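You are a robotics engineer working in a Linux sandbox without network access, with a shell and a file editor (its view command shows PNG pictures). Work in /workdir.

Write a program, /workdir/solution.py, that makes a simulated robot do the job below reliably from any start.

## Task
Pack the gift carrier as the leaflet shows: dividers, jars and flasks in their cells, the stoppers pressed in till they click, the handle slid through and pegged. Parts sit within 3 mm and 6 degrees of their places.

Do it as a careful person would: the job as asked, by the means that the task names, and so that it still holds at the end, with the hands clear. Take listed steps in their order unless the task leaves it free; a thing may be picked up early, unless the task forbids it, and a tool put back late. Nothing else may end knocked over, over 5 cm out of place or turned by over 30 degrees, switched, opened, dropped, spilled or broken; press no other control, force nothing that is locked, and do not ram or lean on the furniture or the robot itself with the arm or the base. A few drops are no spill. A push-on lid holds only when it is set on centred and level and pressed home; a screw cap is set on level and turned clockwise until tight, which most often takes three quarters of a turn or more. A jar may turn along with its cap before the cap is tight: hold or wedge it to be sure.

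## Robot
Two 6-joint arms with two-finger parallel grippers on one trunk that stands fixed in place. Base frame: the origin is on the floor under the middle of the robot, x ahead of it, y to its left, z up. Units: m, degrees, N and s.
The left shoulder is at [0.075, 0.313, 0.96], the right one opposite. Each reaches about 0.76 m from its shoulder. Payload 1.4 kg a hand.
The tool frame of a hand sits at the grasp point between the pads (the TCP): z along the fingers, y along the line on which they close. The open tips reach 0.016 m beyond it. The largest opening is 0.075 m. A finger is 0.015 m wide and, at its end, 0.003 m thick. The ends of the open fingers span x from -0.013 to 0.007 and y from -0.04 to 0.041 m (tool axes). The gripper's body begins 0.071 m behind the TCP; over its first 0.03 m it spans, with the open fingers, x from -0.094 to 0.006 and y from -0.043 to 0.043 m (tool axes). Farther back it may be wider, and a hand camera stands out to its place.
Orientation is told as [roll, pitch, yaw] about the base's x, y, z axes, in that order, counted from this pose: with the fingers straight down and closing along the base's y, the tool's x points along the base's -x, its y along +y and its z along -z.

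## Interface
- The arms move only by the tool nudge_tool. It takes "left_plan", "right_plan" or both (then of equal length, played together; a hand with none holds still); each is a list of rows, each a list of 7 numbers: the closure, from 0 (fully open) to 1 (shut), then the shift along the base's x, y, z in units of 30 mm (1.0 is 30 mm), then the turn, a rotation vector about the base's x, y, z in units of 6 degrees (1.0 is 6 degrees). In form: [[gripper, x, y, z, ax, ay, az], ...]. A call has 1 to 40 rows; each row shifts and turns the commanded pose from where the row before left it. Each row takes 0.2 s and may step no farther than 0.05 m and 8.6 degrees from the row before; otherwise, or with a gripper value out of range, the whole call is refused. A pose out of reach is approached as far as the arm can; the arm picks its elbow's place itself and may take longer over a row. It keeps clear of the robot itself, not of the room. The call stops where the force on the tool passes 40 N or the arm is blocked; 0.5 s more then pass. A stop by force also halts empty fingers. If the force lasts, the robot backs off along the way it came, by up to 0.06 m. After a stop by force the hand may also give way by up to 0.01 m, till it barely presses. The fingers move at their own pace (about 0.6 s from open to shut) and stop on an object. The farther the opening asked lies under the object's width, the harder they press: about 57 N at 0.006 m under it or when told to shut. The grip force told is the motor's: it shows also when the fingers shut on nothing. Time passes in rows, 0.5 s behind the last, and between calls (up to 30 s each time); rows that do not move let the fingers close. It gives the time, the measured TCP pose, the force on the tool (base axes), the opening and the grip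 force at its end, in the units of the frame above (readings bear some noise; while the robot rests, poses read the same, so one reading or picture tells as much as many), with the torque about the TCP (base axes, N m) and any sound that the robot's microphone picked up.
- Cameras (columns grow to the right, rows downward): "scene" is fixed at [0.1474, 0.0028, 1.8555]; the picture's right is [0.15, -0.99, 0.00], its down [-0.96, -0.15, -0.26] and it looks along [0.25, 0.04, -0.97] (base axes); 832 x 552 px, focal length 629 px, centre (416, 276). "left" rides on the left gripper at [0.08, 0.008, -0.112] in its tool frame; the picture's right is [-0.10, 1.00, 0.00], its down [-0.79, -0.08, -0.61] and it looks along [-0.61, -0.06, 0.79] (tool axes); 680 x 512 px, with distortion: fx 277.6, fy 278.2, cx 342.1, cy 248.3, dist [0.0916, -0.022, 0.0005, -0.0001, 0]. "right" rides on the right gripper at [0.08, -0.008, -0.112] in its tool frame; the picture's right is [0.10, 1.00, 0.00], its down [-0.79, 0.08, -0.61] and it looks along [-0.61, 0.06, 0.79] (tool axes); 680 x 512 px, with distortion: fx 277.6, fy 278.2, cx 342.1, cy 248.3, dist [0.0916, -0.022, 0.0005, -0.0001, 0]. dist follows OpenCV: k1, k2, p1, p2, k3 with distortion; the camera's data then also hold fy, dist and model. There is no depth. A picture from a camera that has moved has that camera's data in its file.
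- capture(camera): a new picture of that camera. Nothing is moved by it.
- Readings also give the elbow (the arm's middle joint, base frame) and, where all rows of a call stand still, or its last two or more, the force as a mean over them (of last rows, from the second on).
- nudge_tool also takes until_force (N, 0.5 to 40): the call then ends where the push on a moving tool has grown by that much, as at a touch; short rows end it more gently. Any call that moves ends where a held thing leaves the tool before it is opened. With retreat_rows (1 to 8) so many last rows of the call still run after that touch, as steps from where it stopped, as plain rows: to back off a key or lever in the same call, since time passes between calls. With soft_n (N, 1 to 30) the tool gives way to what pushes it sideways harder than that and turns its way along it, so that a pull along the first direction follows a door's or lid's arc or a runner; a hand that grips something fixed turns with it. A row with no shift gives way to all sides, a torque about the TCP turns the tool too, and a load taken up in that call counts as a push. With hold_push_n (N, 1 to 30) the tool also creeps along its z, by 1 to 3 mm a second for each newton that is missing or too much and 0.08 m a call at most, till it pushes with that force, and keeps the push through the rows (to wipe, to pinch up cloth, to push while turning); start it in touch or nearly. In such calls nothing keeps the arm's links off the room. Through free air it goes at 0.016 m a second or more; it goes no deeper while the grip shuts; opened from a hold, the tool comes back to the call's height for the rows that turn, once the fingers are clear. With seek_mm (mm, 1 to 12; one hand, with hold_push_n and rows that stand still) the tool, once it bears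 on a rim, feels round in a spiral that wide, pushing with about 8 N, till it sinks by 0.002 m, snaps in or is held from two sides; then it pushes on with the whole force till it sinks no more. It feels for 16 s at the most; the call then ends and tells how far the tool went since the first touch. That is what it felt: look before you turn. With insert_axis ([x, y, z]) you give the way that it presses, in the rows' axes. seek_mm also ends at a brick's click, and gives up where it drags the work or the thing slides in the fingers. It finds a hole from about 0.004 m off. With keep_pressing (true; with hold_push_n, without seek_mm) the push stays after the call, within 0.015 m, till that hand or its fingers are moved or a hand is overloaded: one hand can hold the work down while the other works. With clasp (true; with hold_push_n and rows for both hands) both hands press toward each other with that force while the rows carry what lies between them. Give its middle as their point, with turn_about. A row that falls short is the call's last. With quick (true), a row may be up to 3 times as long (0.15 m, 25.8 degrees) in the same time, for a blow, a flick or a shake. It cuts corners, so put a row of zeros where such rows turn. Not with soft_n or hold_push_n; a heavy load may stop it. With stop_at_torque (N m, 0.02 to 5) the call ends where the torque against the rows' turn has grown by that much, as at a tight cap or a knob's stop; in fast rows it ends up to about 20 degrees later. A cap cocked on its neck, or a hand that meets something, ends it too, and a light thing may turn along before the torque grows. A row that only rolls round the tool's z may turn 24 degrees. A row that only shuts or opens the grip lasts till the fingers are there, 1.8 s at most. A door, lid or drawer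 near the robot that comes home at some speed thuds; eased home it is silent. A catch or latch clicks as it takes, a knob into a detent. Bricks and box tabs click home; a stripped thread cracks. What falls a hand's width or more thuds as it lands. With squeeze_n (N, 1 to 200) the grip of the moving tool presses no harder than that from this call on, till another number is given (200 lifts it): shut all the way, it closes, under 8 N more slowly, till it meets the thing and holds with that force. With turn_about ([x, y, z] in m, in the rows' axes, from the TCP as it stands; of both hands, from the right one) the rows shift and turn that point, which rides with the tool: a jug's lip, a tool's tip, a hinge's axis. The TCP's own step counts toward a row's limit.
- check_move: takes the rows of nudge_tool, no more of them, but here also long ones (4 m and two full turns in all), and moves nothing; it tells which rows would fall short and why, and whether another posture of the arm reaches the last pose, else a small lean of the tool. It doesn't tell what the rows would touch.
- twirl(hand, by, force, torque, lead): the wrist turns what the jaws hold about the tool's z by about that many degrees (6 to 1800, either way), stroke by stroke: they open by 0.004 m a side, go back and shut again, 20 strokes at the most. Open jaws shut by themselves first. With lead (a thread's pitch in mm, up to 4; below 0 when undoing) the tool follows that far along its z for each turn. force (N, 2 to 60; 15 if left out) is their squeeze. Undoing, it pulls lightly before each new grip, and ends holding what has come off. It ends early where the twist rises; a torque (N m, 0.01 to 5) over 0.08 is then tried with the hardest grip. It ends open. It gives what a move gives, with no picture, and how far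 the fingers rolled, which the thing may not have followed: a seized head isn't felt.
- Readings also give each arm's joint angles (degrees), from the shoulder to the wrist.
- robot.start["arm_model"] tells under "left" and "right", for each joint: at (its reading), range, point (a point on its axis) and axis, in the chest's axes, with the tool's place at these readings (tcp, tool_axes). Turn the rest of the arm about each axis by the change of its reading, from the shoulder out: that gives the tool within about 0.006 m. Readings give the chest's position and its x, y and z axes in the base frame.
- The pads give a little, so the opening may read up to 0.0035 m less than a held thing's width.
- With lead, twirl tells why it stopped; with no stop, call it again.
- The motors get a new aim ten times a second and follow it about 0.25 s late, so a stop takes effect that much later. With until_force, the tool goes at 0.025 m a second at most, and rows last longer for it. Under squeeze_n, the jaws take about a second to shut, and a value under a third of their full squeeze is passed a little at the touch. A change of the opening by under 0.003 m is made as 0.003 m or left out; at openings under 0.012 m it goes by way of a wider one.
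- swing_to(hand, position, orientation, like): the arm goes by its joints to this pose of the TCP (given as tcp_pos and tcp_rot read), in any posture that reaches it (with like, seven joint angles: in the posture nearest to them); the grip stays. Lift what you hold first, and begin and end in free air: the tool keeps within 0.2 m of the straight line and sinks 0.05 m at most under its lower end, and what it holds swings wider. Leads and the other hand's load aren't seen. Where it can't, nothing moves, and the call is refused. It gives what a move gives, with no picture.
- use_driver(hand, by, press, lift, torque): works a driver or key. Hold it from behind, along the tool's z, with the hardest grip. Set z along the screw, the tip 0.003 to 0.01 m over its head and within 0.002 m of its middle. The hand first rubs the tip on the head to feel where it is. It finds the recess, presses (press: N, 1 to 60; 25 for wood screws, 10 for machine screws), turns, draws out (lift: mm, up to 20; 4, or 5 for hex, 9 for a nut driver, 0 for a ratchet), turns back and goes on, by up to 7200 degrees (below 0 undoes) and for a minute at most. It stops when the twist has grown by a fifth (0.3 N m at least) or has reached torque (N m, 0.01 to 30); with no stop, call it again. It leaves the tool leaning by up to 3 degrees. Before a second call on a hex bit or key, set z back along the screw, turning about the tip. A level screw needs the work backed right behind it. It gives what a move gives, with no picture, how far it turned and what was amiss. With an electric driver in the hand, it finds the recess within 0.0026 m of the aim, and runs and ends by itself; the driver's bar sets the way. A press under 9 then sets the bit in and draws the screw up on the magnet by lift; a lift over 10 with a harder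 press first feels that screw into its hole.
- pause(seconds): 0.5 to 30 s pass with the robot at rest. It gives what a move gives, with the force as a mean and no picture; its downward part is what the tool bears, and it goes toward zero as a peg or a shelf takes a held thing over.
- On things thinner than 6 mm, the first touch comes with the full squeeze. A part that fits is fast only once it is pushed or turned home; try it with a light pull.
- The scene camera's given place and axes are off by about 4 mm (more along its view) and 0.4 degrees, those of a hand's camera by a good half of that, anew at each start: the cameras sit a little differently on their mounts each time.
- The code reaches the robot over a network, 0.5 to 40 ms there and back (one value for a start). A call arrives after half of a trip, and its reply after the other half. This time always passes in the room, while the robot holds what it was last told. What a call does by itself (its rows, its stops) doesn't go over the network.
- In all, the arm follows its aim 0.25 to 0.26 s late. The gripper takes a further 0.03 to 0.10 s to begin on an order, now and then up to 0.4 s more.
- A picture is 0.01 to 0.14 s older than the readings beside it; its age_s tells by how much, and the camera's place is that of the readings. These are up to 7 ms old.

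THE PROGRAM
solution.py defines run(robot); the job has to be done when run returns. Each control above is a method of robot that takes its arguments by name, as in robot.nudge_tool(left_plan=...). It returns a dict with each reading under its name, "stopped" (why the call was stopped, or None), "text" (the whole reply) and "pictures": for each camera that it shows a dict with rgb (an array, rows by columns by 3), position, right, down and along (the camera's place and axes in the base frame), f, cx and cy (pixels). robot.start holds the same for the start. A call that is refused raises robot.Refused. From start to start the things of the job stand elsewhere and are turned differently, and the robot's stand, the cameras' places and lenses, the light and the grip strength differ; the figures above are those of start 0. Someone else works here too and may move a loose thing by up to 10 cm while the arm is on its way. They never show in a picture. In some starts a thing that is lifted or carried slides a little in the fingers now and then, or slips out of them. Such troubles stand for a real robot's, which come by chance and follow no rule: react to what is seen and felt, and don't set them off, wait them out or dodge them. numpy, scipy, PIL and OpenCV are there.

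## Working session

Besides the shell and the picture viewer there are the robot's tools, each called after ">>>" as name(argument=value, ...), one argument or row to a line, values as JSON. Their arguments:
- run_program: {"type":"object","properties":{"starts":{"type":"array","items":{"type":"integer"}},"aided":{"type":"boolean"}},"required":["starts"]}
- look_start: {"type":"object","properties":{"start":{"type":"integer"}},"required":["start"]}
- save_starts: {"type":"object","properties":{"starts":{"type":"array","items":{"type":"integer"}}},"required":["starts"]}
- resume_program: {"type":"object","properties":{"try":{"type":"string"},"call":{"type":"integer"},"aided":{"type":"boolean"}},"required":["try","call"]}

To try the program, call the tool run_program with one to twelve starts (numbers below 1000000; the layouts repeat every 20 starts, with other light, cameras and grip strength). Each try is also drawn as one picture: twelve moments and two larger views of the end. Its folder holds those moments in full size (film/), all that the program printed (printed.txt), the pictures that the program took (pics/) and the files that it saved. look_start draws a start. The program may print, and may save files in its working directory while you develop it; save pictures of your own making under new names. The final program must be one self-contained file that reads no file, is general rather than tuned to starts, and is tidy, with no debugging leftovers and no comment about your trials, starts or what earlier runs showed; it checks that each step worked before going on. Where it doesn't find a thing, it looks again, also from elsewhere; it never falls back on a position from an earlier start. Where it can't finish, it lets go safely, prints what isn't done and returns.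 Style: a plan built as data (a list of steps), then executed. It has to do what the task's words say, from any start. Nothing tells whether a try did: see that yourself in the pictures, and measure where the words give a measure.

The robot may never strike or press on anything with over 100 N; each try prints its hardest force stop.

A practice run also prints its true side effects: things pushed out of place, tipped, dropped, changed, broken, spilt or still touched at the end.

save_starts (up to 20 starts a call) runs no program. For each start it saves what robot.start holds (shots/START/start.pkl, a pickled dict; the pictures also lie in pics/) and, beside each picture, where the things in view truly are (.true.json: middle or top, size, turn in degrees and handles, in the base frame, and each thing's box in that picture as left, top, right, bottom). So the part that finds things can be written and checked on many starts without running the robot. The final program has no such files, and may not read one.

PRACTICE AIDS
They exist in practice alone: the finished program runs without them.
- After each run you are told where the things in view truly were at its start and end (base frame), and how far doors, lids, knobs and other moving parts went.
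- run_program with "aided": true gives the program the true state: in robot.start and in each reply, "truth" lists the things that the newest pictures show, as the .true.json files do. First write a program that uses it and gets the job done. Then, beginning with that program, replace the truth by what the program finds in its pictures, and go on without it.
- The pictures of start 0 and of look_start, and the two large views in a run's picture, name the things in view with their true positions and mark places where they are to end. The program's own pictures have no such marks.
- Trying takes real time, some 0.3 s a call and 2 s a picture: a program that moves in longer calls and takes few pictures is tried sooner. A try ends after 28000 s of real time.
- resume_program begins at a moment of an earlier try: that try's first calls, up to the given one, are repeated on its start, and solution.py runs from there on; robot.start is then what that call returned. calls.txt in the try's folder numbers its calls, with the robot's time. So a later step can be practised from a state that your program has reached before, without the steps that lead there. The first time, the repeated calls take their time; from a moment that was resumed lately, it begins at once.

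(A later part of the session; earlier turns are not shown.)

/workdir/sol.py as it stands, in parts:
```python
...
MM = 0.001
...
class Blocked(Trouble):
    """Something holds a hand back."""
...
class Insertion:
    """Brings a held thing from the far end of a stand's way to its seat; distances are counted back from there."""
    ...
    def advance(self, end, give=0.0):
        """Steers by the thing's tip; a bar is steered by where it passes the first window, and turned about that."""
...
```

>>> resume_program(
  try="051_start117",
  call=211,
  aided=true,
)

```text
start 117: the program ran to its end; ended at 447 s after 42 calls; force stops 0; side effects: none; picture: runs/052_start117/film.png
truly, at the start (base frame, m): gift carrier middle [0.469, 0.138, 0.846], turned -95.0 degrees; long card divider middle [0.599, -0.143, 0.798], turned -87.0 degrees; carrier handle middle [0.45, -0.151, 0.787], turned -87.0 degrees; small ajvar jar middle [0.468, 0.332, 0.818], turned -90.0 degrees; brandy flask middle [0.598, 0.55, 0.827], turned 123.0 degrees; small plum butter jar middle [0.444, 0.625, 0.788], turned 4.0 degrees; brandy flask middle [0.564, 0.398, 0.827], turned 90.0 degrees; small apricot jar middle [0.468, 0.42, 0.818], turned -90.0 degrees; brandy flask middle [0.567, 0.314, 0.827], turned 12.0 degrees; short card divider middle [0.549, -0.146, 0.798], turned -87.0 degrees; handle peg middle [0.401, -0.279, 0.777], turned 21.0 degrees; short card divider middle [0.502, -0.148, 0.798], turned -87.0 degrees; handle peg middle [0.509, -0.251, 0.777], turned 148.0 degrees; flask stopper middle [0.34, 0.501, 0.773], turned -37.0 degrees; flask stopper middle [0.523, 0.482, 0.783], turned -167.0 degrees; flask stopper middle [0.338, 0.353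, 0.774], turned 8.0 degrees
truly, at the end (base frame, m): gift carrier middle [0.406, 0.121, 0.846], turned -90.0 degrees; long card divider middle [0.406, 0.121, 0.794], turned -90.0 degrees; carrier handle middle [0.441, -0.143, 0.787], turned -82.0 degrees; small ajvar jar middle [0.468, 0.332, 0.818], turned -90.0 degrees; brandy flask middle [0.598, 0.55, 0.827], turned 123.0 degrees; small plum butter jar middle [0.444, 0.625, 0.788], turned 4.0 degrees; brandy flask middle [0.564, 0.398, 0.827], turned 90.0 degrees; small apricot jar middle [0.468, 0.42, 0.818], turned -90.0 degrees; brandy flask middle [0.567, 0.314, 0.827], turned 12.0 degrees; short card divider middle [0.406, 0.153, 0.794], turned 0.0 degrees; handle peg middle [0.404, -0.274, 0.777], turned 26.0 degrees; short card divider middle [0.406, 0.089, 0.794], turned 180.0 degrees; handle peg middle [0.505, -0.235, 0.777], turned 154.0 degrees; flask stopper middle [0.523, 0.482, 0.783], turned -167.0 degrees; flask stopper middle [0.338, 0.353, 0.774], turned 8.0 degrees; divider board middle [0.481, -0.137, 0.778], turned -82.0 degrees

undone [3, 4, 5, 6, 7, 8, 9, 10, 11, 12, 13, 14] calls 253 real 39
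```

```bash
cd /workdir; cut -c1-250 runs/052_start117/dev.txt; awk '$1>=854 && $1<=1060' runs/051_start118/dev.txt | cut -c1-250 | grep -v "^Trying" | grep -v " fit [a-z ]* [lrs]\{6,8\} " | head -60
```

```text
 211 STEP 2 the short divider at 3
 212  pick short divider right at 497.8 -143.9 797.7 up 0.99 grip -38.2 0.0 50.0 lean -14 tilt 16 cost 0.3 play 7.5
 216    fit short divider rr 0.63 n261 d -9.2 4.7 1.9 0.8 -1.8 4.8 err 3.4 -9.5 1.1 tilt 9/7 BAD
 223    creep r 1.6/0 1.6/3 0.4/1 0.8/1 1.0/1 0.4/-0 0.3/1 lead -0.2 0.7 -4.3 F -0.4 -0.3 1.2
 224    opening 2.2 52.4
 231    fit carrier rl 0.60 n1018 d -0.2 1.1 -0.1 0.0 -0.0 0.2 
 231    fit short divider rl 0.78 n144 d 10.9 0.2 -3.3 -0.3 1.0 -0.2 err 0.3 -0.2 -0.6 tilt 1/1
 248    creep r 1.1/-3 1.5/1 1.7/-1 1.1/1 1.2g-2 0.6g1 0.6g2 0.4/1 0.5g1 1.1g3 1.3g1 0.7g1 1.0g1 0.9g0 1.5g1 1.4g-0 1.1g1 lead 1.4 0.6 -5.2 F 2.5 2.3 5.9
 252    fit carrier rl 0.64 n882 d 0.2 0.4 1.3 0.1 -0.1 0.1 
 252    fit short divider rl 0.80 n174 d -0.5 0.5 1.8 0.1 0.5 -0.2 err -0.8 -0.4 -0.0 tilt 1/0
 253 done 2 t 447 real 39 mine 0.0 -0.7 0.5 | true -0.5 0.0 0.5 tilt 0
 854    send l -> stopped in row 16 (left hand): the held thing left the tool; the commanded pose is now the measured one [] F 0.3 0.0 -0.4
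 854 TROUBLE Trouble the left arm was stopped on its way: stopped in row 16 (left hand): the held thing left the tool; the commanded pose is now the measured one travel<hover<__init__
 856 NOT done 9 t 1277 real 1070 
 856 STEP -2 finding the parts
 905 done -2 t 1375 real 1134 
 905 STEP 9 the ajvar jar at -65 m
 905  pick ajvar jar left at 279.6 204.0 789.5 up -0.00 grip 0.1 0.0 40.5 lean -77 tilt 14 cost 2.4 play 3.5
 909    fit ajvar jar ll 0.61 n367 d 1.5 0.3 -0.3 0.1 -0.1 0.2 err 1.3 0.1 1.0 tilt 90/90
 910    send l -> out of reach ["left hand out of reach, approached as far as the arm can: row 3 (row 3: the arm would meet the robot's body; short by 0.003 m and 0.0 degrees)"] F -0.6 -0.9 2.3
 910    creep l 0.3/6 lead 0.0 0.0 0.0 F -0.6 -0.9 2.3
 910 TROUBLE NoWay the left arm was stopped: out of reach creep<pick<take<fetch
 913 NOT done 9 t 1401 real 1150 
 913 STEP 9 the ajvar jar at -65 m
 913  pick ajvar jar left at 281.1 204.3 789.2 up -0.01 grip -6.9 0.0 91.2 lean -84 tilt 44 cost 2.5 play 3.5
 917    fit ajvar jar ll 0.67 n310 d -0.6 -0.7 -0.3 0.3 -0.5 -1.1 err 0.7 -0.6 0.7 tilt 91/90
 920    creep l 1.2/-0 0.9/0 1.6/-0 lead 1.4 -0.3 -0.4 F -0.1 -2.4 -0.8
 921    send l -> out of reach ["left hand out of reach, approached as far as the arm can: row 2 (row 2: the arm would meet the robot's body; short by 0.004 m and 0.0 degrees)"] F -0.1 -3.0 -1.7
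 921    creep l 1.0/6 lead 0.0 0.0 0.0 F -0.1 -3.0 -1.7
 921 TROUBLE NoWay the left arm was stopped: out of reach creep<pick<take<fetch
 924 NOT done 9 t 1428 real 1167 
 924 STEP -2 finding the parts
 973 done -2 t 1527 real 1219 
 973 STEP 9 the ajvar jar at -65 m
 973  pick ajvar jar left at 279.3 203.9 789.4 up -0.00 grip -0.0 0.0 39.5 lean 91 tilt 17 cost 0.6 play 7.5
 977    fit ajvar jar ll 0.64 n352 d 0.1 -0.1 1.6 0.1 -0.2 0.7 err -0.3 -0.5 2.9 tilt 91/90
 984    creep l 2.2/2 0.8/1 0.4/0 1.9/-0 0.4/-0 0.8/0 0.9/1 lead 0.1 0.9 -1.8 F -0.1 1.0 2.7
 985    opening 55.5 51.2
 989    fit ajvar jar l 0.74 n126 d 0.2 0.1 -4.4 -0.0 2.3 -0.4 err -4.8 0.2 -0.7 tilt 88/89 BAD
 994    creep l 2.3/-4 1.7/3 0.4/2 0.9/-0 0.4g1 lead -1.1 0.5 -1.1 F 5.1 4.0 2.6
 997    fit ajvar jar l 0.72 n177 d 0.4 10.0 1.6 0.0 1.3 0.2 err -4.3 0.6 1.7 tilt 89/90 BAD
 997  pick ajvar jar left at 354.4 622.0 789.7 up 0.02 grip 2.1 0.0 92.2 lean 35 tilt 55 cost 1.4 play 7.5
1001    fit ajvar jar ll 0.69 n228 d 0.6 1.1 -2.3 0.0 -1.2 0.6 err -3.7 1.7 -0.6 tilt 90/90 BAD
1008    creep l 2.9/1 1.3/1 0.3/1 0.5/-0 0.3/0 0.7/0 0.2/-0 lead 0.0 1.9 -1.3 F -3.1 -2.1 2.9
1009    opening 45.0 50.7
1016    fit carrier lr 0.58 n753 d -2.0 1.1 -0.1 0.0 0.0 0.2 
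1016    fit ajvar jar lr 0.80 n91 d 0.8 0.6 -2.1 0.3 -0.3 0.0 err -0.1 -0.2 0.8 tilt 2/3
1028    creep l 7.7/-2 3.9/3 1.9/1 0.7/-0 0.8g-1 0.4g0 0.6g1 0.6g-0 0.4g-0 0.5g0 0.6g-0 0.2g0 lead 4.3 2.9 3.2 F 0.2 0.3 -1.2
1030    fit carrier lr 0.60 n715 d 1.6 -1.0 0.0 0.0 0.0 -0.5 
1030    fit ajvar jar lr 0.81 n68 d -0.1 0.0 -1.3 0.0 -0.1 0.0 err 0.4 0.9 -0.1 tilt 1/1
1047    creep l 1.1/1 0.7/-1 0.4/-1 1.2/1 1.3g2 2.8/-1 0.7/1 1.2/1 2.0/-0 1.2/1 0.8/2 1.0/-1 0.2/1 0.3/1 lead -0.5 0.8 0.7 F -0.2 1.1 -0.5
1051    fit carrier lr 0.71 n816 d -0.1 -0.3 0.1 -0.0 0.0 0.2 
1051    fit ajvar jar lr 0.75 n113 d 1.7 0.0 -2.8 -0.1 -2.4 -0.0 err 2.3 1.3 -3.2 tilt 2/0 BAD
1052 NOT done 9 t 1636 real 1289 mine -0.4 2.1 -2.8 | true 0.9 -0.5 0.5 tilt 0
1052 STEP 9 the ajvar jar at -65 m
1052  pick ajvar jar left at 339.5 126.5 810.9 up 1.00 grip 0.5 0.0 93.0 lean -0 tilt 2 cost 0.4 play 7.5
1056    fit ajvar jar ll 0.77 n272 d -0.8 -0.2 4.2 0.6 2.2 0.0 err 1.5 1.1 1.0 tilt 1/0
```

```bash
cd /workdir; cat > s4.py <<'E'
import sol
_low=sol.Insertion.lower; st=dict(n=0)
def lower(self):
    st['n']+=1
    if st['n'] in (1,3):
        self.advance((25 if st['n']==1 else 6)*MM,1*MM); say('forced block'); raise Blocked('test')
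    return _low(self)
sol.Insertion.lower=lower
E
echo '{"troubles":14,"until":3,"script":"/workdir/s4.py","then":1}' > cfg.json; grep -n "done" runs/051_start116/dev.txt | head -5
```

```text
2:  50 done -2 t 99 real 200 
9:  67 done -1 t 150 real 224 
23: 111 done 0 t 211 real 271 mine 0.3 -1.1 1.0 | true 1.0 0.0 0.5 tilt 0
37: 158 done 1 t 269 real 315 mine -0.5 -0.5 -0.2 | true 0.5 0.0 0.5 tilt 0
54: 212 done 2 t 332 real 368 mine -0.6 -1.0 0.8 | true 0.5 0.0 0.5 tilt 0
```

>>> resume_program(
  try="051_start116",
  call=111,
  aided=true,
)

```text
start 116: the program ran to its end; ended at 336 s after 108 calls; force stops 0; side effects: none; picture: runs/053_start116/film.png
truly, at the start (base frame, m): gift carrier middle [0.437, 0.033, 0.846], turned -102.0 degrees; long card divider middle [0.547, -0.256, 0.798], turned -94.0 degrees; carrier handle middle [0.397, -0.246, 0.787], turned -94.0 degrees; small ajvar jar middle [0.418, 0.282, 0.818], turned -90.0 degrees; brandy flask middle [0.518, 0.458, 0.827], turned -90.0 degrees; small plum butter jar middle [0.437, 0.49, 0.818], turned -55.0 degrees; brandy flask middle [0.518, 0.37, 0.827], turned -90.0 degrees; small apricot jar middle [0.399, 0.379, 0.818], turned -177.0 degrees; brandy flask middle [0.518, 0.282, 0.827], turned -90.0 degrees; short card divider middle [0.497, -0.253, 0.798], turned -94.0 degrees; handle peg middle [0.358, -0.338, 0.777], turned -34.0 degrees; short card divider middle [0.449, -0.25, 0.798], turned -94.0 degrees; handle peg middle [0.419, -0.331, 0.777], turned -1.0 degrees; flask stopper middle [0.299, 0.451, 0.783], turned 55.0 degrees; flask stopper middle [0.333, 0.37, 0.784], turned -90.0 degrees; flask stopper middle [0.333, 0.282, 0.784], turned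 -90.0 degrees
truly, at the end (base frame, m): gift carrier middle [0.378, 0.034, 0.846], turned -90.0 degrees; long card divider middle [0.377, 0.034, 0.794], turned -90.0 degrees; carrier handle middle [0.397, -0.246, 0.787], turned -94.0 degrees; small ajvar jar middle [0.418, 0.282, 0.818], turned -90.0 degrees; brandy flask middle [0.518, 0.458, 0.827], turned -90.0 degrees; small plum butter jar middle [0.437, 0.49, 0.818], turned -55.0 degrees; brandy flask middle [0.518, 0.37, 0.827], turned -90.0 degrees; small apricot jar middle [0.399, 0.379, 0.818], turned -177.0 degrees; brandy flask middle [0.518, 0.282, 0.827], turned -90.0 degrees; short card divider middle [0.378, 0.002, 0.794], turned 179.0 degrees; handle peg middle [0.358, -0.338, 0.777], turned -34.0 degrees; short card divider middle [0.377, 0.066, 0.794], turned 180.0 degrees; handle peg middle [0.421, -0.331, 0.777], turned -1.0 degrees; flask stopper middle [0.299, 0.451, 0.783], turned 55.0 degrees; flask stopper middle [0.333, 0.37, 0.784], turned -90.0 degrees; flask stopper middle [0.333, 0.282, 0.784], turned -90.0 degrees

undone [3, 4, 5, 6, 7, 8, 9, 10, 11, 12, 13, 14] calls 219 real 91
```

```bash
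cd /workdir; cut -c1-250 runs/053_start116/dev.txt
```

```text
 111 done script
 111 STEP 1 the short divider at -
 111  pick short divider right at 445.7 -248.2 797.8 up 1.00 grip 27.4 0.0 50.0 lean -21 tilt 21 cost 0.4 play 7.5
 115    fit short divider rr 0.82 n248 d 0.3 -0.6 0.1 -0.4 -0.5 0.0 err -0.2 0.9 -0.2 tilt 1/0
 122    creep r 1.2/1 1.0/2 1.0/1 0.5/-0 0.7/-0 0.2/1 0.8/-1 lead -0.1 -0.1 -2.0 F -2.1 -1.3 1.4
 123    opening 2.2 56.9
 129    fit carrier rl 0.55 n715 d -1.7 1.7 1.0 0.0 0.0 0.1 
 129    fit short divider rl 0.76 n158 d -0.0 0.5 0.9 -0.2 -0.1 0.1 err -0.7 0.1 -0.6 tilt 0/0
 137    creep r 5.3/-3 3.1/2 0.8/3 1.0/-0 0.5g1 0.9g1 1.1g-0 1.5/0 lead 0.5 2.1 -2.9 F -0.5 -0.7 2.2
 140    fit carrier rl 0.48 n627 d 1.2 -0.1 0.1 -0.0 -0.0 -0.4 
 140    fit short divider rl 0.74 n147 d -0.0 0.0 -0.2 -0.0 0.1 0.0 err -0.3 -0.0 -0.6 tilt 0/0
 150    creep r 2.2/-5 0.6/-2 0.7/-1 0.6/0 1.8g2 0.9g2 1.4g2 0.8g3 0.6g-0 0.5g0 lead 0.7 2.4 -3.4 F 0.7 -0.4 1.7
 150 forced block
 157    fit carrier rl 0.66 n706 d -1.2 0.8 0.1 0.0 0.0 0.3 
 157    fit short divider rl 0.84 n150 d -0.4 2.6 -1.0 3.0 0.0 0.4 err -0.0 1.3 -1.5 tilt 3/0
 158 done 1 t 269 real 38 mine -1.8 1.0 -1.0 | true -0.5 1.0 0.5 tilt 0
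 158 STEP 2 the short divider at 3
 158  pick short divider right at 493.5 -251.1 797.8 up 1.00 grip -37.9 0.0 50.0 lean -7 tilt 7 cost 0.4 play 7.5
 162    fit short divider rr 0.69 n265 d 0.6 -0.3 -0.6 0.1 0.1 -0.2 err 1.6 -1.1 -2.1 tilt 0/0
 169    creep r 0.6/4 0.9/3 1.2/1 0.7/-1 0.8/-0 0.7/-0 1.5/-1 lead -0.3 2.0 -2.9 F -1.1 -0.9 2.1
 170    opening 2.2 57.3
 176    fit carrier rl 0.68 n1095 d -0.4 -0.0 -0.2 -0.0 0.0 -0.0 
 176    fit short divider rl 0.70 n165 d 1.1 -0.1 0.9 0.1 0.2 -0.5 err -0.8 -0.3 -0.4 tilt 0/1
 184    creep r 2.5/3 1.2/3 0.5/1 0.9/-1 0.8g0 2.0g1 1.1g-0 1.5/-0 lead -1.0 1.8 -3.1 F -2.1 -2.7 0.4
 187    fit carrier rl 0.63 n1012 d 1.2 -0.3 0.0 0.0 0.0 0.0 
 187    fit short divider rl 0.70 n166 d 0.1 -0.4 0.2 0.1 -0.3 -0.4 err -0.5 -0.8 -0.6 tilt 1/0
 191    creep r 1.8/1 0.8/-1 0.9/0 1.3/0 lead -0.8 1.4 -3.4 F -2.3 -2.2 0.6
 194    fit carrier rl 0.67 n1006 d -0.3 0.2 0.1 0.0 0.0 0.0 
 194    fit short divider rl 0.70 n164 d -0.0 1.2 0.4 -0.1 -0.1 1.1 err -0.7 -0.1 -0.0 tilt 0/0
 198    creep r 0.8/-1 0.7/0 1.4/1 1.2/0 lead -0.4 0.7 -3.8 F -0.5 -0.1 2.3
 201    fit carrier rl 0.63 n999 d 0.5 -0.2 0.1 0.0 -0.0 -0.0 
 201    fit short divider rl 0.72 n163 d -0.1 0.1 0.1 0.0 -0.2 0.1 err 0.4 0.7 0.3 tilt 0/1
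 214    creep r 2.8/-4 1.1/-0 0.4/0 0.8/2 0.4g1 0.6g1 1.2g0 1.7g-0 0.7g1 0.7g1 1.7g0 0.7g-1 0.1g0 lead 0.3 0.8 -4.3 F -0.2 -0.3 3.7
 218    fit carrier rl 0.67 n960 d -0.6 0.6 0.1 0.0 0.0 0.1 
 218    fit short divider rl 0.76 n183 d -0.4 0.6 0.4 0.1 -0.5 -0.2 err 0.2 -0.5 -0.3 tilt 1/0
 219 done 2 t 336 real 91 mine 0.0 0.1 0.3 | true -0.5 0.0 0.5 tilt 0
```

```bash
cd /workdir; sed -i "s/(25 if st\['n'\]==1 else 6)/(6 if st['n']==1 else 13)/; s/in (1,3)/in (1,3)/" s4.py; cat s4.py
```

```text
import sol
_low=sol.Insertion.lower; st=dict(n=0)
def lower(self):
    st['n']+=1
    if st['n'] in (1,3):
        self.advance((6 if st['n']==1 else 13)*MM,1*MM); say('forced block'); raise Blocked('test')
    return _low(self)
sol.Insertion.lower=lower
```

>>> resume_program(
  try="051_start116",
  call=111,
  aided=true,
)

```text
start 116: the program ran to its end; ended at 350 s after 125 calls; force stops 0; side effects: none; picture: runs/054_start116/film.png
truly, at the start (base frame, m): gift carrier middle [0.437, 0.033, 0.846], turned -102.0 degrees; long card divider middle [0.547, -0.256, 0.798], turned -94.0 degrees; carrier handle middle [0.397, -0.246, 0.787], turned -94.0 degrees; small ajvar jar middle [0.418, 0.282, 0.818], turned -90.0 degrees; brandy flask middle [0.518, 0.458, 0.827], turned -90.0 degrees; small plum butter jar middle [0.437, 0.49, 0.818], turned -55.0 degrees; brandy flask middle [0.518, 0.37, 0.827], turned -90.0 degrees; small apricot jar middle [0.399, 0.379, 0.818], turned -177.0 degrees; brandy flask middle [0.518, 0.282, 0.827], turned -90.0 degrees; short card divider middle [0.497, -0.253, 0.798], turned -94.0 degrees; handle peg middle [0.358, -0.338, 0.777], turned -34.0 degrees; short card divider middle [0.449,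 -0.25, 0.798], turned -94.0 degrees; handle peg middle [0.419, -0.331, 0.777], turned -1.0 degrees; flask stopper middle [0.299, 0.451, 0.783], turned 55.0 degrees; flask stopper middle [0.333, 0.37, 0.784], turned -90.0 degrees; flask stopper middle [0.333, 0.282, 0.784], turned -90.0 degrees
truly, at the end (base frame, m): gift carrier middle [0.378, 0.034, 0.846], turned -90.0 degrees; long card divider middle [0.378, 0.034, 0.794], turned -90.0 degrees; carrier handle middle [0.397, -0.246, 0.787], turned -94.0 degrees; small ajvar jar middle [0.418, 0.282, 0.818], turned -90.0 degrees; brandy flask middle [0.518, 0.458, 0.827], turned -90.0 degrees; small plum butter jar middle [0.437, 0.49, 0.818], turned -55.0 degrees; brandy flask middle [0.518, 0.37, 0.827], turned -90.0 degrees; small apricot jar middle [0.399, 0.379, 0.818], turned -177.0 degrees; brandy flask middle [0.518, 0.282, 0.827], turned -90.0 degrees; short card divider middle [0.378, 0.001, 0.794], turned 180.0 degrees; handle peg middle [0.358, -0.338, 0.777], turned -34.0 degrees; short card divider middle [0.378, 0.067, 0.794], turned 180.0 degrees; handle peg middle [0.421, -0.331, 0.777], turned -1.0 degrees; flask stopper middle [0.299, 0.451, 0.783], turned 55.0 degrees; flask stopper middle [0.333, 0.37, 0.784], turned -90.0 degrees; flask stopper middle [0.333, 0.282, 0.784], turned -90.0 degrees

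undone [3, 4, 5, 6, 7, 8, 9, 10, 11, 12, 13, 14] calls 236 real 118
```

```bash
cd /workdir; grep -A8 "forced" runs/054_start116/dev.txt | cut -c1-250; echo '{"troubles":16}' > cfg.json
```

```text
 152 forced block
 157    fit carrier rl 0.52 n470 d -2.1 -0.2 -0.2 -0.0 -0.0 0.3 
 157    fit short divider rl 0.74 n89 d -0.1 -0.3 -6.5 0.0 -3.0 -0.2 err 0.5 -0.4 1.5 tilt 3/0
 163    creep r 3.5g4 0.7g4 0.6g4 0.6g4 0.7g2 1.0g2 lead -5.5 0.7 -8.8 F 0.8 2.7 14.2
 167    fit carrier rl 0.64 n681 d 0.5 1.6 0.2 0.0 0.0 -0.0 
 167    fit short divider rl 0.75 n162 d 0.4 2.2 -0.1 -0.0 -0.1 -0.1 err -0.1 1.1 -0.8 tilt 0/0
 168 done 1 t 277 real 52 mine -0.6 -0.1 -0.3 | true 0.5 0.0 0.5 tilt 0
 168 STEP 2 the short divider at 3
 168  pick short divider right at 493.5 -251.1 797.8 up 1.00 grip -37.9 0.0 50.0 lean -7 tilt 7 cost 0.4 play 7.5
--
 223 forced block
 228    fit carrier rl 0.53 n877 d -0.1 0.2 -0.1 -0.0 -0.0 0.1 
 228    fit short divider rl 0.70 n93 d -0.5 1.7 -9.7 -1.5 -1.3 2.2 err 0.4 2.1 2.1 tilt 2/1
 231    creep r 1.8g2 1.0g2 0.8g2 lead 0.6 -0.7 -3.1 F -1.3 0.8 8.7
 235    fit carrier rl 0.65 n992 d -1.7 1.3 0.1 0.0 -0.0 0.3 
 235    fit short divider rl 0.77 n184 d -1.1 1.2 0.7 0.6 -0.8 0.0 err 0.5 0.4 0.1 tilt 1/1
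 236 done 2 t 350 real 118 mine 0.1 0.4 0.6 | true 0.5 0.0 0.5 tilt 1
```

>>> run_program(
  starts=[123,124,125,126,127,128,129,130],
  aided=true,
)

```text
start 123: the program ran to its end; ended at 1229 s after 898 calls; force stops 0; side effects: none; picture: runs/055_start123/film.png
truly, at the start (base frame, m): gift carrier middle [0.345, 0.007, 0.846], turned -72.0 degrees; long card divider middle [0.494, -0.303, 0.798], turned -95.0 degrees; carrier handle middle [0.323, -0.315, 0.787], turned 85.0 degrees; small ajvar jar middle [0.398, 0.225, 0.818], turned -179.0 degrees; brandy flask middle [0.531, 0.479, 0.822], turned 93.0 degrees; small plum butter jar middle [0.368, 0.408, 0.818], turned -90.0 degrees; brandy flask middle [0.443, 0.375, 0.827], turned -16.0 degrees; small apricot jar middle [0.368, 0.32, 0.818], turned -90.0 degrees; brandy flask middle [0.468, 0.232, 0.827], turned -90.0 degrees; short card divider middle [0.444, -0.299, 0.798], turned -95.0 degrees; handle peg middle [0.45, -0.408, 0.777], turned -111.0 degrees; short card divider middle [0.396, -0.294, 0.798], turned -95.0 degrees; handle peg middle [0.391, -0.392, 0.777], turned -51.0 degrees; flask stopper middle [0.307, 0.406, 0.784], turned 166.0 degrees; flask stopper middle [0.25, 0.327, 0.783], turned -143.0 degrees; flask stopper middle [0.239, 0.206, 0.773], turned 99.0 degrees
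truly, at the end (base frame, m): gift carrier middle [0.354, 0.0, 0.846], turned -88.0 degrees; carrier handle middle [0.354, 0.0, 0.909], turned 92.0 degrees; small ajvar jar middle [0.32, 0.064, 0.814], turned 81.0 degrees; brandy flask middle [0.384, 0.065, 0.823], turned 40.0 degrees; small plum butter jar middle [0.323, -0.003, 0.814], turned -142.0 degrees; brandy flask middle [0.389, -0.064, 0.823], turned -133.0 degrees; small apricot jar middle [0.323, -0.065, 0.814], turned -142.0 degrees; brandy flask middle [0.387, 0.001, 0.823], turned -118.0 degrees; short card divider middle [0.355, -0.033, 0.794], turned -178.0 degrees; handle peg middle [0.358, -0.115, 0.914], turned 157.0 degrees; short card divider middle [0.353, 0.033, 0.794], turned -178.0 degrees; handle peg middle [0.35, 0.117, 0.914], turned -156.0 degrees; flask stopper middle [0.384, 0.065, 0.883], turned -102.0 degrees; flask stopper middle [0.389, -0.064, 0.883], turned 84.0 degrees; preserves board middle [0.383, 0.32, 0.771], turned -90.0 degrees; divider board middle [0.385, -0.293, 0.778], turned -95.0 degrees
3@235 refit mine 1.8 -1.9 0.4 | true 2.0 -1.8 -0.0 tilt 0
5@503 refit mine -1.4 1.8 0.3 | true 0.1 1.8 -0.0 tilt 0
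5@553 refit mine -0.5 1.7 -0.5 | true 0.1 2.8 -0.0 tilt 0
10@665 refit mine -2.9 -1.7 0.1 | true -2.2 -0.4 0.5 tilt 0
true 0.5 0.8 0.8 0.2 0.5 1.1 0.3 0.6 1.2 1.1 2.3 1.6 0.2 1.1 1.0
undone [] calls 898 real 1115

start 124: the program ran to its end; ended at 1175 s after 856 calls; force stops 0; side effects: none; picture: runs/055_start124/film.png
truly, at the start (base frame, m): gift carrier middle [0.443, 0.048, 0.846], turned -118.0 degrees; long card divider middle [0.551, -0.27, 0.798], turned -91.0 degrees; carrier handle middle [0.401, -0.267, 0.787], turned -91.0 degrees; small ajvar jar middle [0.436, 0.238, 0.818], turned 12.0 degrees; brandy flask middle [0.51, 0.419, 0.827], turned -89.0 degrees; small plum butter jar middle [0.416, 0.446, 0.818], turned -58.0 degrees; brandy flask middle [0.512, 0.331, 0.827], turned -89.0 degrees; small apricot jar middle [0.412, 0.329, 0.818], turned -89.0 degrees; brandy flask middle [0.515, 0.243, 0.827], turned -89.0 degrees; short card divider middle [0.501, -0.269, 0.798], turned -91.0 degrees; handle peg middle [0.369, -0.313, 0.777], turned 179.0 degrees; short card divider middle [0.453, -0.268, 0.798], turned -91.0 degrees; handle peg middle [0.374, -0.454, 0.767], turned -89.0 degrees; flask stopper middle [0.294, 0.422, 0.783], turned -157.0 degrees; flask stopper middle [0.302, 0.376, 0.784], turned 0.0 degrees; flask stopper middle [0.297, 0.24, 0.783], turned -113.0 degrees
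truly, at the end (base frame, m): gift carrier middle [0.361, 0.019, 0.846], turned -91.0 degrees; long card divider middle [0.361, 0.019, 0.794], turned -91.0 degrees; carrier handle middle [0.36, 0.019, 0.909], turned -91.0 degrees; small ajvar jar middle [0.329, 0.084, 0.814], turned -92.0 degrees; brandy flask middle [0.393, -0.046, 0.823], turned 156.0 degrees; small plum butter jar middle [0.328, 0.02, 0.814], turned -112.0 degrees; brandy flask middle [0.393, 0.018, 0.823], turned -132.0 degrees; small apricot jar middle [0.327, -0.045, 0.814], turned -144.0 degrees; brandy flask middle [0.395, 0.082, 0.823], turned -133.0 degrees; short card divider middle [0.36, -0.013, 0.794], turned 179.0 degrees; handle peg middle [0.363, 0.135, 0.914], turned -24.0 degrees; short card divider middle [0.361, 0.052, 0.794], turned 179.0 degrees; handle peg middle [0.358, -0.097, 0.914], turned -163.0 degrees; flask stopper middle [0.393, -0.046, 0.883], turned 112.0 degrees; flask stopper middle [0.395, 0.082, 0.883], turned -32.0 degrees; flask stopper middle [0.393, 0.018, 0.883], turned -144.0 degrees
3@245 refit mine 0.9 -1.8 0.3 | true 1.4 -3.3 -0.0 tilt 0
3@281 refit mine -1.4 1.2 -0.5 | true -1.7 0.6 -0.0 tilt 0
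true 0.5 1.1 0.7 1.5 0.5 1.0 1.5 0.5 1.1 1.5 0.8 0.6 1.0 1.1 0.2
undone [] calls 856 real 1055

start 125: the program ran to its end; ended at 1125 s after 826 calls; force stops 0; side effects: none; picture: runs/055_start125/film.png
truly, at the start (base frame, m): gift carrier middle [0.491, -0.052, 0.846], turned -102.0 degrees; long card divider middle [0.604, -0.368, 0.798], turned -96.0 degrees; carrier handle middle [0.453, -0.414, 0.786], turned 88.0 degrees; small ajvar jar middle [0.468, 0.132, 0.818], turned -90.0 degrees; brandy flask middle [0.552, 0.324, 0.827], turned 42.0 degrees; small plum butter jar middle [0.468, 0.308, 0.818], turned -90.0 degrees; brandy flask middle [0.568, 0.22, 0.827], turned -90.0 degrees; small apricot jar middle [0.468, 0.22, 0.818], turned -90.0 degrees; brandy flask middle [0.568, 0.132, 0.827], turned -90.0 degrees; short card divider middle [0.554, -0.362, 0.798], turned -96.0 degrees; handle peg middle [0.392, -0.462, 0.777], turned 30.0 degrees; short card divider middle [0.507, -0.357, 0.798], turned -96.0 degrees; handle peg middle [0.537, -0.448, 0.777], turned -8.0 degrees; flask stopper middle [0.36, 0.283, 0.784], turned -137.0 degrees; flask stopper middle [0.354, 0.195, 0.783], turned 89.0 degrees; flask stopper middle [0.364, 0.089, 0.783], turned 174.0 degrees
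truly, at the end (base frame, m): gift carrier middle [0.405, -0.06, 0.846], turned -91.0 degrees; long card divider middle [0.405, -0.06, 0.794], turned 89.0 degrees; carrier handle middle [0.405, -0.059, 0.909], turned 89.0 degrees; small ajvar jar middle [0.373, 0.004, 0.814], turned 179.0 degrees; brandy flask middle [0.436, -0.127, 0.823], turned -61.0 degrees; small plum butter jar middle [0.372, -0.059, 0.814], turned -121.0 degrees; brandy flask middle [0.438, 0.004, 0.823], turned -120.0 degrees; small apricot jar middle [0.372, -0.124, 0.814], turned -133.0 degrees; brandy flask middle [0.437, -0.061, 0.823], turned -121.0 degrees; short card divider middle [0.405, -0.093, 0.794], turned 179.0 degrees; handle peg middle [0.406, 0.057, 0.914], turned -174.0 degrees; short card divider middle [0.405, -0.027, 0.794], turned -1.0 degrees; handle peg middle [0.403, -0.174, 0.914], turned -161.0 degrees; flask stopper middle [0.437, -0.061, 0.883], turned -180.0 degrees; flask stopper middle [0.436, -0.127, 0.883], turned 22.0 degrees; flask stopper middle [0.438, 0.004, 0.883], turned 107.0 degrees
2@156 the way leads out of reach line<creep<pick<take<fetch
10@600 refit mine -1.8 0.2 -0.2 | true -0.5 -0.5 0.5 tilt 0
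true 0.5 0.9 0.9 1.4 0.6 0.7 1.5 0.7 0.8 1.7 0.9 1.0 1.0 1.4 2.0
undone [] calls 826 real 1004

start 126: the program ran to its end; ended at 1460 s after 1070 calls; force stops 0; side effects: none; picture: runs/055_start126/film.png
truly, at the start (base frame, m): gift carrier middle [0.426, 0.081, 0.846], turned -76.0 degrees; long card divider middle [0.547, -0.198, 0.798], turned -88.0 degrees; carrier handle middle [0.397, -0.202, 0.787], turned -88.0 degrees; small ajvar jar middle [0.436, 0.267, 0.818], turned 15.0 degrees; brandy flask middle [0.521, 0.59, 0.787], turned 2.0 degrees; small plum butter jar middle [0.428, 0.573, 0.788], turned 2.0 degrees; brandy flask middle [0.518, 0.37, 0.827], turned -90.0 degrees; small apricot jar middle [0.418, 0.37, 0.818], turned -90.0 degrees; brandy flask middle [0.518, 0.282, 0.827], turned -90.0 degrees; short card divider middle [0.497, -0.199, 0.798], turned -88.0 degrees; handle peg middle [0.364, -0.295, 0.777], turned -108.0 degrees; short card divider middle [0.449, -0.201, 0.798], turned -88.0 degrees; handle peg middle [0.334, -0.319, 0.777], turned 17.0 degrees; flask stopper middle [0.362, 0.447, 0.783], turned -125.0 degrees; flask stopper middle [0.333, 0.37, 0.784], turned -90.0 degrees; flask stopper middle [0.333, 0.187, 0.773], turned -60.0 degrees
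truly, at the end (base frame, m): gift carrier middle [0.4, 0.066, 0.846], turned -85.0 degrees; carrier handle middle [0.4, 0.067, 0.909], turned -85.0 degrees; small ajvar jar middle [0.363, 0.127, 0.814], turned -118.0 degrees; brandy flask middle [0.426, 0.133, 0.823], turned -71.0 degrees; small plum butter jar middle [0.368, 0.061, 0.814], turned 140.0 degrees; brandy flask middle [0.433, 0.069, 0.823], turned -139.0 degrees; small apricot jar middle [0.374, -0.003, 0.814], turned -152.0 degrees; brandy flask middle [0.439, 0.004, 0.823], turned 173.0 degrees; short card divider middle [0.403, 0.034, 0.794], turned -175.0 degrees; handle peg middle [0.41, -0.049, 0.914], turned -113.0 degrees; short card divider middle [0.398, 0.098, 0.794], turned -175.0 degrees; handle peg middle [0.39, 0.182, 0.914], turned -151.0 degrees; flask stopper middle [0.433, 0.069, 0.883], turned -162.0 degrees; flask stopper middle [0.439, 0.004, 0.883], turned 119.0 degrees; preserves board middle [0.433, 0.37, 0.771], turned -90.0 degrees; divider board middle [0.437, -0.201, 0.778], turned -88.0 degrees
0@87 the carrier is not where it was best_fit<locate<anchor<look<check
5@427 refit mine -1.5 1.1 0.2 | true -2.4 1.5 -0.0 tilt 0
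5@650 refit mine 3.9 -2.2 0.2 | true 2.4 -0.9 -0.0 tilt 0
11@860 refit mine -2.5 -0.4 0.5 | true -3.6 1.0 0.5 tilt 0
11@889 refit mine -3.0 -0.4 -0.7 | true -2.6 0.9 0.5 tilt 0
true 1.1 1.0 0.7 1.0 0.7 0.9 1.0 0.7 1.0 1.4 2.2 1.6 1.0 0.5 0.6
undone [] calls 1070 real 1341

start 127: the program ran to its end; ended at 1375 s after 1042 calls; force stops 0; side effects: none; picture: runs/055_start127/film.png
truly, at the start (base frame, m): gift carrier middle [0.505, -0.066, 0.846], turned -110.0 degrees; long card divider middle [0.594, -0.352, 0.798], turned -86.0 degrees; carrier handle middle [0.445, -0.362, 0.787], turned -86.0 degrees; small ajvar jar middle [0.468, 0.132, 0.818], turned -90.0 degrees; brandy flask middle [0.593, 0.344, 0.827], turned -165.0 degrees; small plum butter jar middle [0.467, 0.427, 0.788], turned -1.0 degrees; brandy flask middle [0.571, 0.242, 0.827], turned -87.0 degrees; small apricot jar middle [0.485, 0.214, 0.818], turned -79.0 degrees; brandy flask middle [0.568, 0.132, 0.827], turned -90.0 degrees; short card divider middle [0.544, -0.355, 0.798], turned -86.0 degrees; handle peg middle [0.41, -0.429, 0.777], turned 13.0 degrees; short card divider middle [0.496, -0.358, 0.798], turned -86.0 degrees; handle peg middle [0.383, -0.487, 0.777], turned -27.0 degrees; flask stopper middle [0.383, 0.308, 0.784], turned -90.0 degrees; flask stopper middle [0.338, 0.223, 0.774], turned -154.0 degrees; flask stopper middle [0.338, 0.359, 0.773], turned 31.0 degrees
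truly, at the end (base frame, m): gift carrier middle [0.409, -0.054, 0.846], turned -91.0 degrees; long card divider middle [0.409, -0.054, 0.794], turned 89.0 degrees; carrier handle middle [0.408, -0.053, 0.909], turned -91.0 degrees; small ajvar jar middle [0.378, 0.011, 0.814], turned 179.0 degrees; brandy flask middle [0.442, 0.01, 0.823], turned 153.0 degrees; small plum butter jar middle [0.377, -0.054, 0.814], turned -64.0 degrees; brandy flask middle [0.441, -0.054, 0.823], turned -130.0 degrees; small apricot jar middle [0.374, -0.118, 0.814], turned -121.0 degrees; brandy flask middle [0.439, -0.12, 0.823], turned 179.0 degrees; short card divider middle [0.408, -0.086, 0.794], turned -1.0 degrees; handle peg middle [0.406, -0.168, 0.914], turned -134.0 degrees; short card divider middle [0.409, -0.021, 0.794], turned -1.0 degrees; handle peg middle [0.41, 0.064, 0.914], turned 147.0 degrees; flask stopper middle [0.442, 0.01, 0.883], turned -175.0 degrees; flask stopper middle [0.439, -0.12, 0.883], turned 116.0 degrees; flask stopper middle [0.441, -0.054, 0.883], turned -36.0 degrees
5@396 refit mine -1.7 0.4 0.0 | true -1.7 0.3 -0.0 tilt 0
10@704 refit mine 2.4 0.7 0.4 | true 2.4 1.5 0.5 tilt 0
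11@794 refit mine -2.1 0.6 0.4 | true -1.5 0.6 0.5 tilt 0
11@823 refit mine -1.7 -0.8 -0.1 | true -2.5 -1.4 0.5 tilt 0
4@857 refit mine 1.4 1.6 -0.6 | true 1.3 0.5 -0.0 tilt 0
true 0.5 1.0 0.8 1.2 0.9 0.8 1.3 0.8 0.9 0.8 0.9 1.4 1.4 2.4 2.1
undone [] calls 1042 real 1211

start 128: the program ran to its end; ended at 1100 s after 800 calls; force stops 0; side effects: none; picture: runs/055_start128/film.png
truly, at the start (base frame, m): gift carrier middle [0.465, 0.037, 0.846], turned -116.0 degrees; long card divider middle [0.603, -0.276, 0.798], turned -95.0 degrees; carrier handle middle [0.453, -0.263, 0.787], turned -95.0 degrees; small ajvar jar middle [0.474, 0.244, 0.818], turned 162.0 degrees; brandy flask middle [0.552, 0.408, 0.827], turned 159.0 degrees; small plum butter jar middle [0.468, 0.408, 0.818], turned -90.0 degrees; brandy flask middle [0.568, 0.32, 0.827], turned -90.0 degrees; small apricot jar middle [0.468, 0.32, 0.818], turned -90.0 degrees; brandy flask middle [0.568, 0.232, 0.827], turned -90.0 degrees; short card divider middle [0.553, -0.272, 0.798], turned -95.0 degrees; handle peg middle [0.377, -0.348, 0.777], turned -15.0 degrees; short card divider middle [0.505, -0.267, 0.798], turned -95.0 degrees; handle peg middle [0.551, -0.367, 0.777], turned -146.0 degrees; flask stopper middle [0.34, 0.26, 0.773], turned 114.0 degrees; flask stopper middle [0.381, 0.463, 0.773], turned 140.0 degrees; flask stopper middle [0.349, 0.362, 0.783], turned -114.0 degrees
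truly, at the end (base frame, m): gift carrier middle [0.399, 0.025, 0.846], turned -92.0 degrees; carrier handle middle [0.399, 0.025, 0.909], turned -92.0 degrees; small ajvar jar middle [0.368, 0.092, 0.814], turned 59.0 degrees; brandy flask middle [0.427, -0.04, 0.823], turned 42.0 degrees; small plum butter jar middle [0.366, 0.026, 0.814], turned -133.0 degrees; brandy flask middle [0.431, 0.022, 0.823], turned -122.0 degrees; small apricot jar middle [0.365, -0.038, 0.814], turned -145.0 degrees; brandy flask middle [0.434, 0.089, 0.823], turned -122.0 degrees; short card divider middle [0.397, -0.008, 0.794], turned 178.0 degrees; handle peg middle [0.403, 0.141, 0.914], turned -154.0 degrees; short card divider middle [0.399, 0.057, 0.794], turned 178.0 degrees; handle peg middle [0.396, -0.092, 0.914], turned 171.0 degrees; flask stopper middle [0.427, -0.04, 0.883], turned 46.0 degrees; flask stopper middle [0.434, 0.089, 0.883], turned 85.0 degrees; flask stopper middle [0.431, 0.022, 0.883], turned -169.0 degrees; preserves board middle [0.483, 0.32, 0.771], turned -90.0 degrees
3@616 refit mine 2.0 0.4 -0.6 | true 1.8 -0.1 -0.0 tilt 0
true 1.1 1.2 1.3 2.8 2.0 0.7 2.8 2.1 0.7 1.3 0.7 1.3 0.2 0.7 1.1
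undone [] calls 800 real 948

start 129: the program ran to its end; ended at 1282 s after 928 calls; force stops 0; side effects: none; picture: runs/055_start129/film.png
truly, at the start (base frame, m): gift carrier middle [0.445, 0.043, 0.846], turned -89.0 degrees; long card divider middle [0.55, -0.25, 0.798], turned -90.0 degrees; carrier handle middle [0.4, -0.251, 0.787], turned -90.0 degrees; small ajvar jar middle [0.44, 0.241, 0.818], turned -80.0 degrees; brandy flask middle [0.475, 0.452, 0.827], turned 62.0 degrees; small plum butter jar middle [0.378, 0.533, 0.788], turned 5.0 degrees; brandy flask middle [0.518, 0.32, 0.827], turned -90.0 degrees; small apricot jar middle [0.418, 0.32, 0.818], turned -90.0 degrees; brandy flask middle [0.518, 0.232, 0.827], turned -90.0 degrees; short card divider middle [0.5, -0.25, 0.798], turned -90.0 degrees; handle peg middle [0.46, -0.363, 0.777], turned 20.0 degrees; short card divider middle [0.452, -0.251, 0.798], turned -90.0 degrees; handle peg middle [0.324, -0.38, 0.777], turned 123.0 degrees; flask stopper middle [0.291, 0.459, 0.773], turned 36.0 degrees; flask stopper middle [0.307, 0.295, 0.784], turned -28.0 degrees; flask stopper middle [0.357, 0.296, 0.784], turned 103.0 degrees
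truly, at the end (base frame, m): gift carrier middle [0.375, 0.045, 0.846], turned -88.0 degrees; long card divider middle [0.376, 0.045, 0.794], turned -88.0 degrees; carrier handle middle [0.375, 0.044, 0.909], turned -88.0 degrees; small ajvar jar middle [0.341, 0.108, 0.814], turned -180.0 degrees; brandy flask middle [0.409, -0.02, 0.823], turned -74.0 degrees; small plum butter jar middle [0.344, 0.044, 0.814], turned -115.0 degrees; brandy flask middle [0.407, 0.111, 0.823], turned -130.0 degrees; small apricot jar middle [0.344, -0.021, 0.814], turned -142.0 degrees; brandy flask middle [0.409, 0.046, 0.823], turned -118.0 degrees; short card divider middle [0.377, 0.013, 0.794], turned -178.0 degrees; handle peg middle [0.38, -0.071, 0.914], turned -179.0 degrees; short card divider middle [0.375, 0.078, 0.794], turned -178.0 degrees; handle peg middle [0.371, 0.16, 0.914], turned 151.0 degrees; flask stopper middle [0.409, -0.02, 0.883], turned -110.0 degrees; flask stopper middle [0.409, 0.046, 0.883], turned -80.0 degrees; flask stopper middle [0.407, 0.111, 0.883], turned 86.0 degrees
-1@54 the carrier is not where it was best_fit<locate<pick<take
0@108 the way leads out of reach line<creep<pick<take<fetch
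10@718 refit mine 0.7 2.0 -0.3 | true 0.8 1.4 0.5 tilt 0
true 1.1 1.4 1.1 1.4 1.5 1.9 1.5 1.5 1.9 1.2 1.6 1.1 1.0 1.0 0.8
undone [] calls 928 real 1090

start 130: the program ran to its end; ended at 1354 s after 960 calls; force stops 0; side effects: none; picture: runs/055_start130/film.png
truly, at the start (base frame, m): gift carrier middle [0.425, 0.036, 0.846], turned -93.0 degrees; long card divider middle [0.492, -0.233, 0.798], turned -85.0 degrees; carrier handle middle [0.343, -0.247, 0.787], turned -85.0 degrees; small ajvar jar middle [0.368, 0.232, 0.818], turned -90.0 degrees; brandy flask middle [0.457, 0.42, 0.827], turned -92.0 degrees; small plum butter jar middle [0.37, 0.446, 0.818], turned 111.0 degrees; brandy flask middle [0.468, 0.32, 0.827], turned -90.0 degrees; small apricot jar middle [0.358, 0.315, 0.818], turned 64.0 degrees; brandy flask middle [0.473, 0.204, 0.827], turned 86.0 degrees; short card divider middle [0.443, -0.238, 0.798], turned -85.0 degrees; handle peg middle [0.309, -0.24, 0.777], turned -166.0 degrees; short card divider middle [0.395, -0.242, 0.798], turned -85.0 degrees; handle peg middle [0.308, -0.363, 0.777], turned -157.0 degrees; flask stopper middle [0.256, 0.219, 0.784], turned -61.0 degrees; flask stopper middle [0.225, 0.304, 0.771], turned -59.0 degrees; flask stopper middle [0.264, 0.465, 0.773], turned 37.0 degrees
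truly, at the end (base frame, m): gift carrier middle [0.369, 0.036, 0.846], turned -89.0 degrees; long card divider middle [0.37, 0.036, 0.794], turned -89.0 degrees; carrier handle middle [0.369, 0.037, 0.909], turned -89.0 degrees; small ajvar jar middle [0.335, 0.1, 0.814], turned 168.0 degrees; brandy flask middle [0.402, -0.028, 0.823], turned 152.0 degrees; small plum butter jar middle [0.338, 0.035, 0.814], turned 54.0 degrees; brandy flask middle [0.402, 0.035, 0.823], turned -131.0 degrees; small apricot jar middle [0.337, -0.028, 0.814], turned 11.0 degrees; brandy flask middle [0.4, 0.101, 0.823], turned 57.0 degrees; short card divider middle [0.37, 0.003, 0.794], turned -179.0 degrees; handle peg middle [0.372, -0.079, 0.914], turned 141.0 degrees; short card divider middle [0.369, 0.069, 0.794], turned -179.0 degrees; handle peg middle [0.368, 0.153, 0.914], turned 131.0 degrees; flask stopper middle [0.402, -0.028, 0.883], turned -90.0 degrees; flask stopper middle [0.4, 0.101, 0.883], turned 164.0 degrees; flask stopper middle [0.402, 0.035, 0.883], turned -51.0 degrees
10@603 refit mine -2.0 -0.0 0.2 | true -2.7 0.5 0.5 tilt 0
13@779 the right hand is held up creep<pick<take<fetch
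true 1.1 0.8 1.0 0.8 1.3 0.9 0.7 1.4 1.0 1.2 1.7 1.5 1.0 1.0 2.2
undone [] calls 960 real 1239
```

```bash
cd /workdir; cat cfg.json; ls runs | tail -12; wc -l src/*.py; cat build.sh; cat stub.py
```

```text
{"troubles":16}
051_start122
052_start117
053_start116
054_start116
055_start123
055_start124
055_start125
055_start126
055_start127
055_start128
055_start129
055_start130
   109 src/a_base.py
   118 src/b_chain.py
    54 src/c_view.py
   165 src/d_shape.py
   253 src/e_parts.py
    99 src/f_fit.py
   163 src/g_calib.py
   254 src/h_arm.py
   101 src/i_rig.py
   252 src/j_find.py
   230 src/k_plan.py
    78 src/l_sight.py
   325 src/m_skill.py
   257 src/n_job.py
  2458 total
#!/bin/bash
cd /workdir; cat src/[a-z]_*.py > sol.py
import sys; sys.path.insert(0,'/workdir')
from harness import run
```

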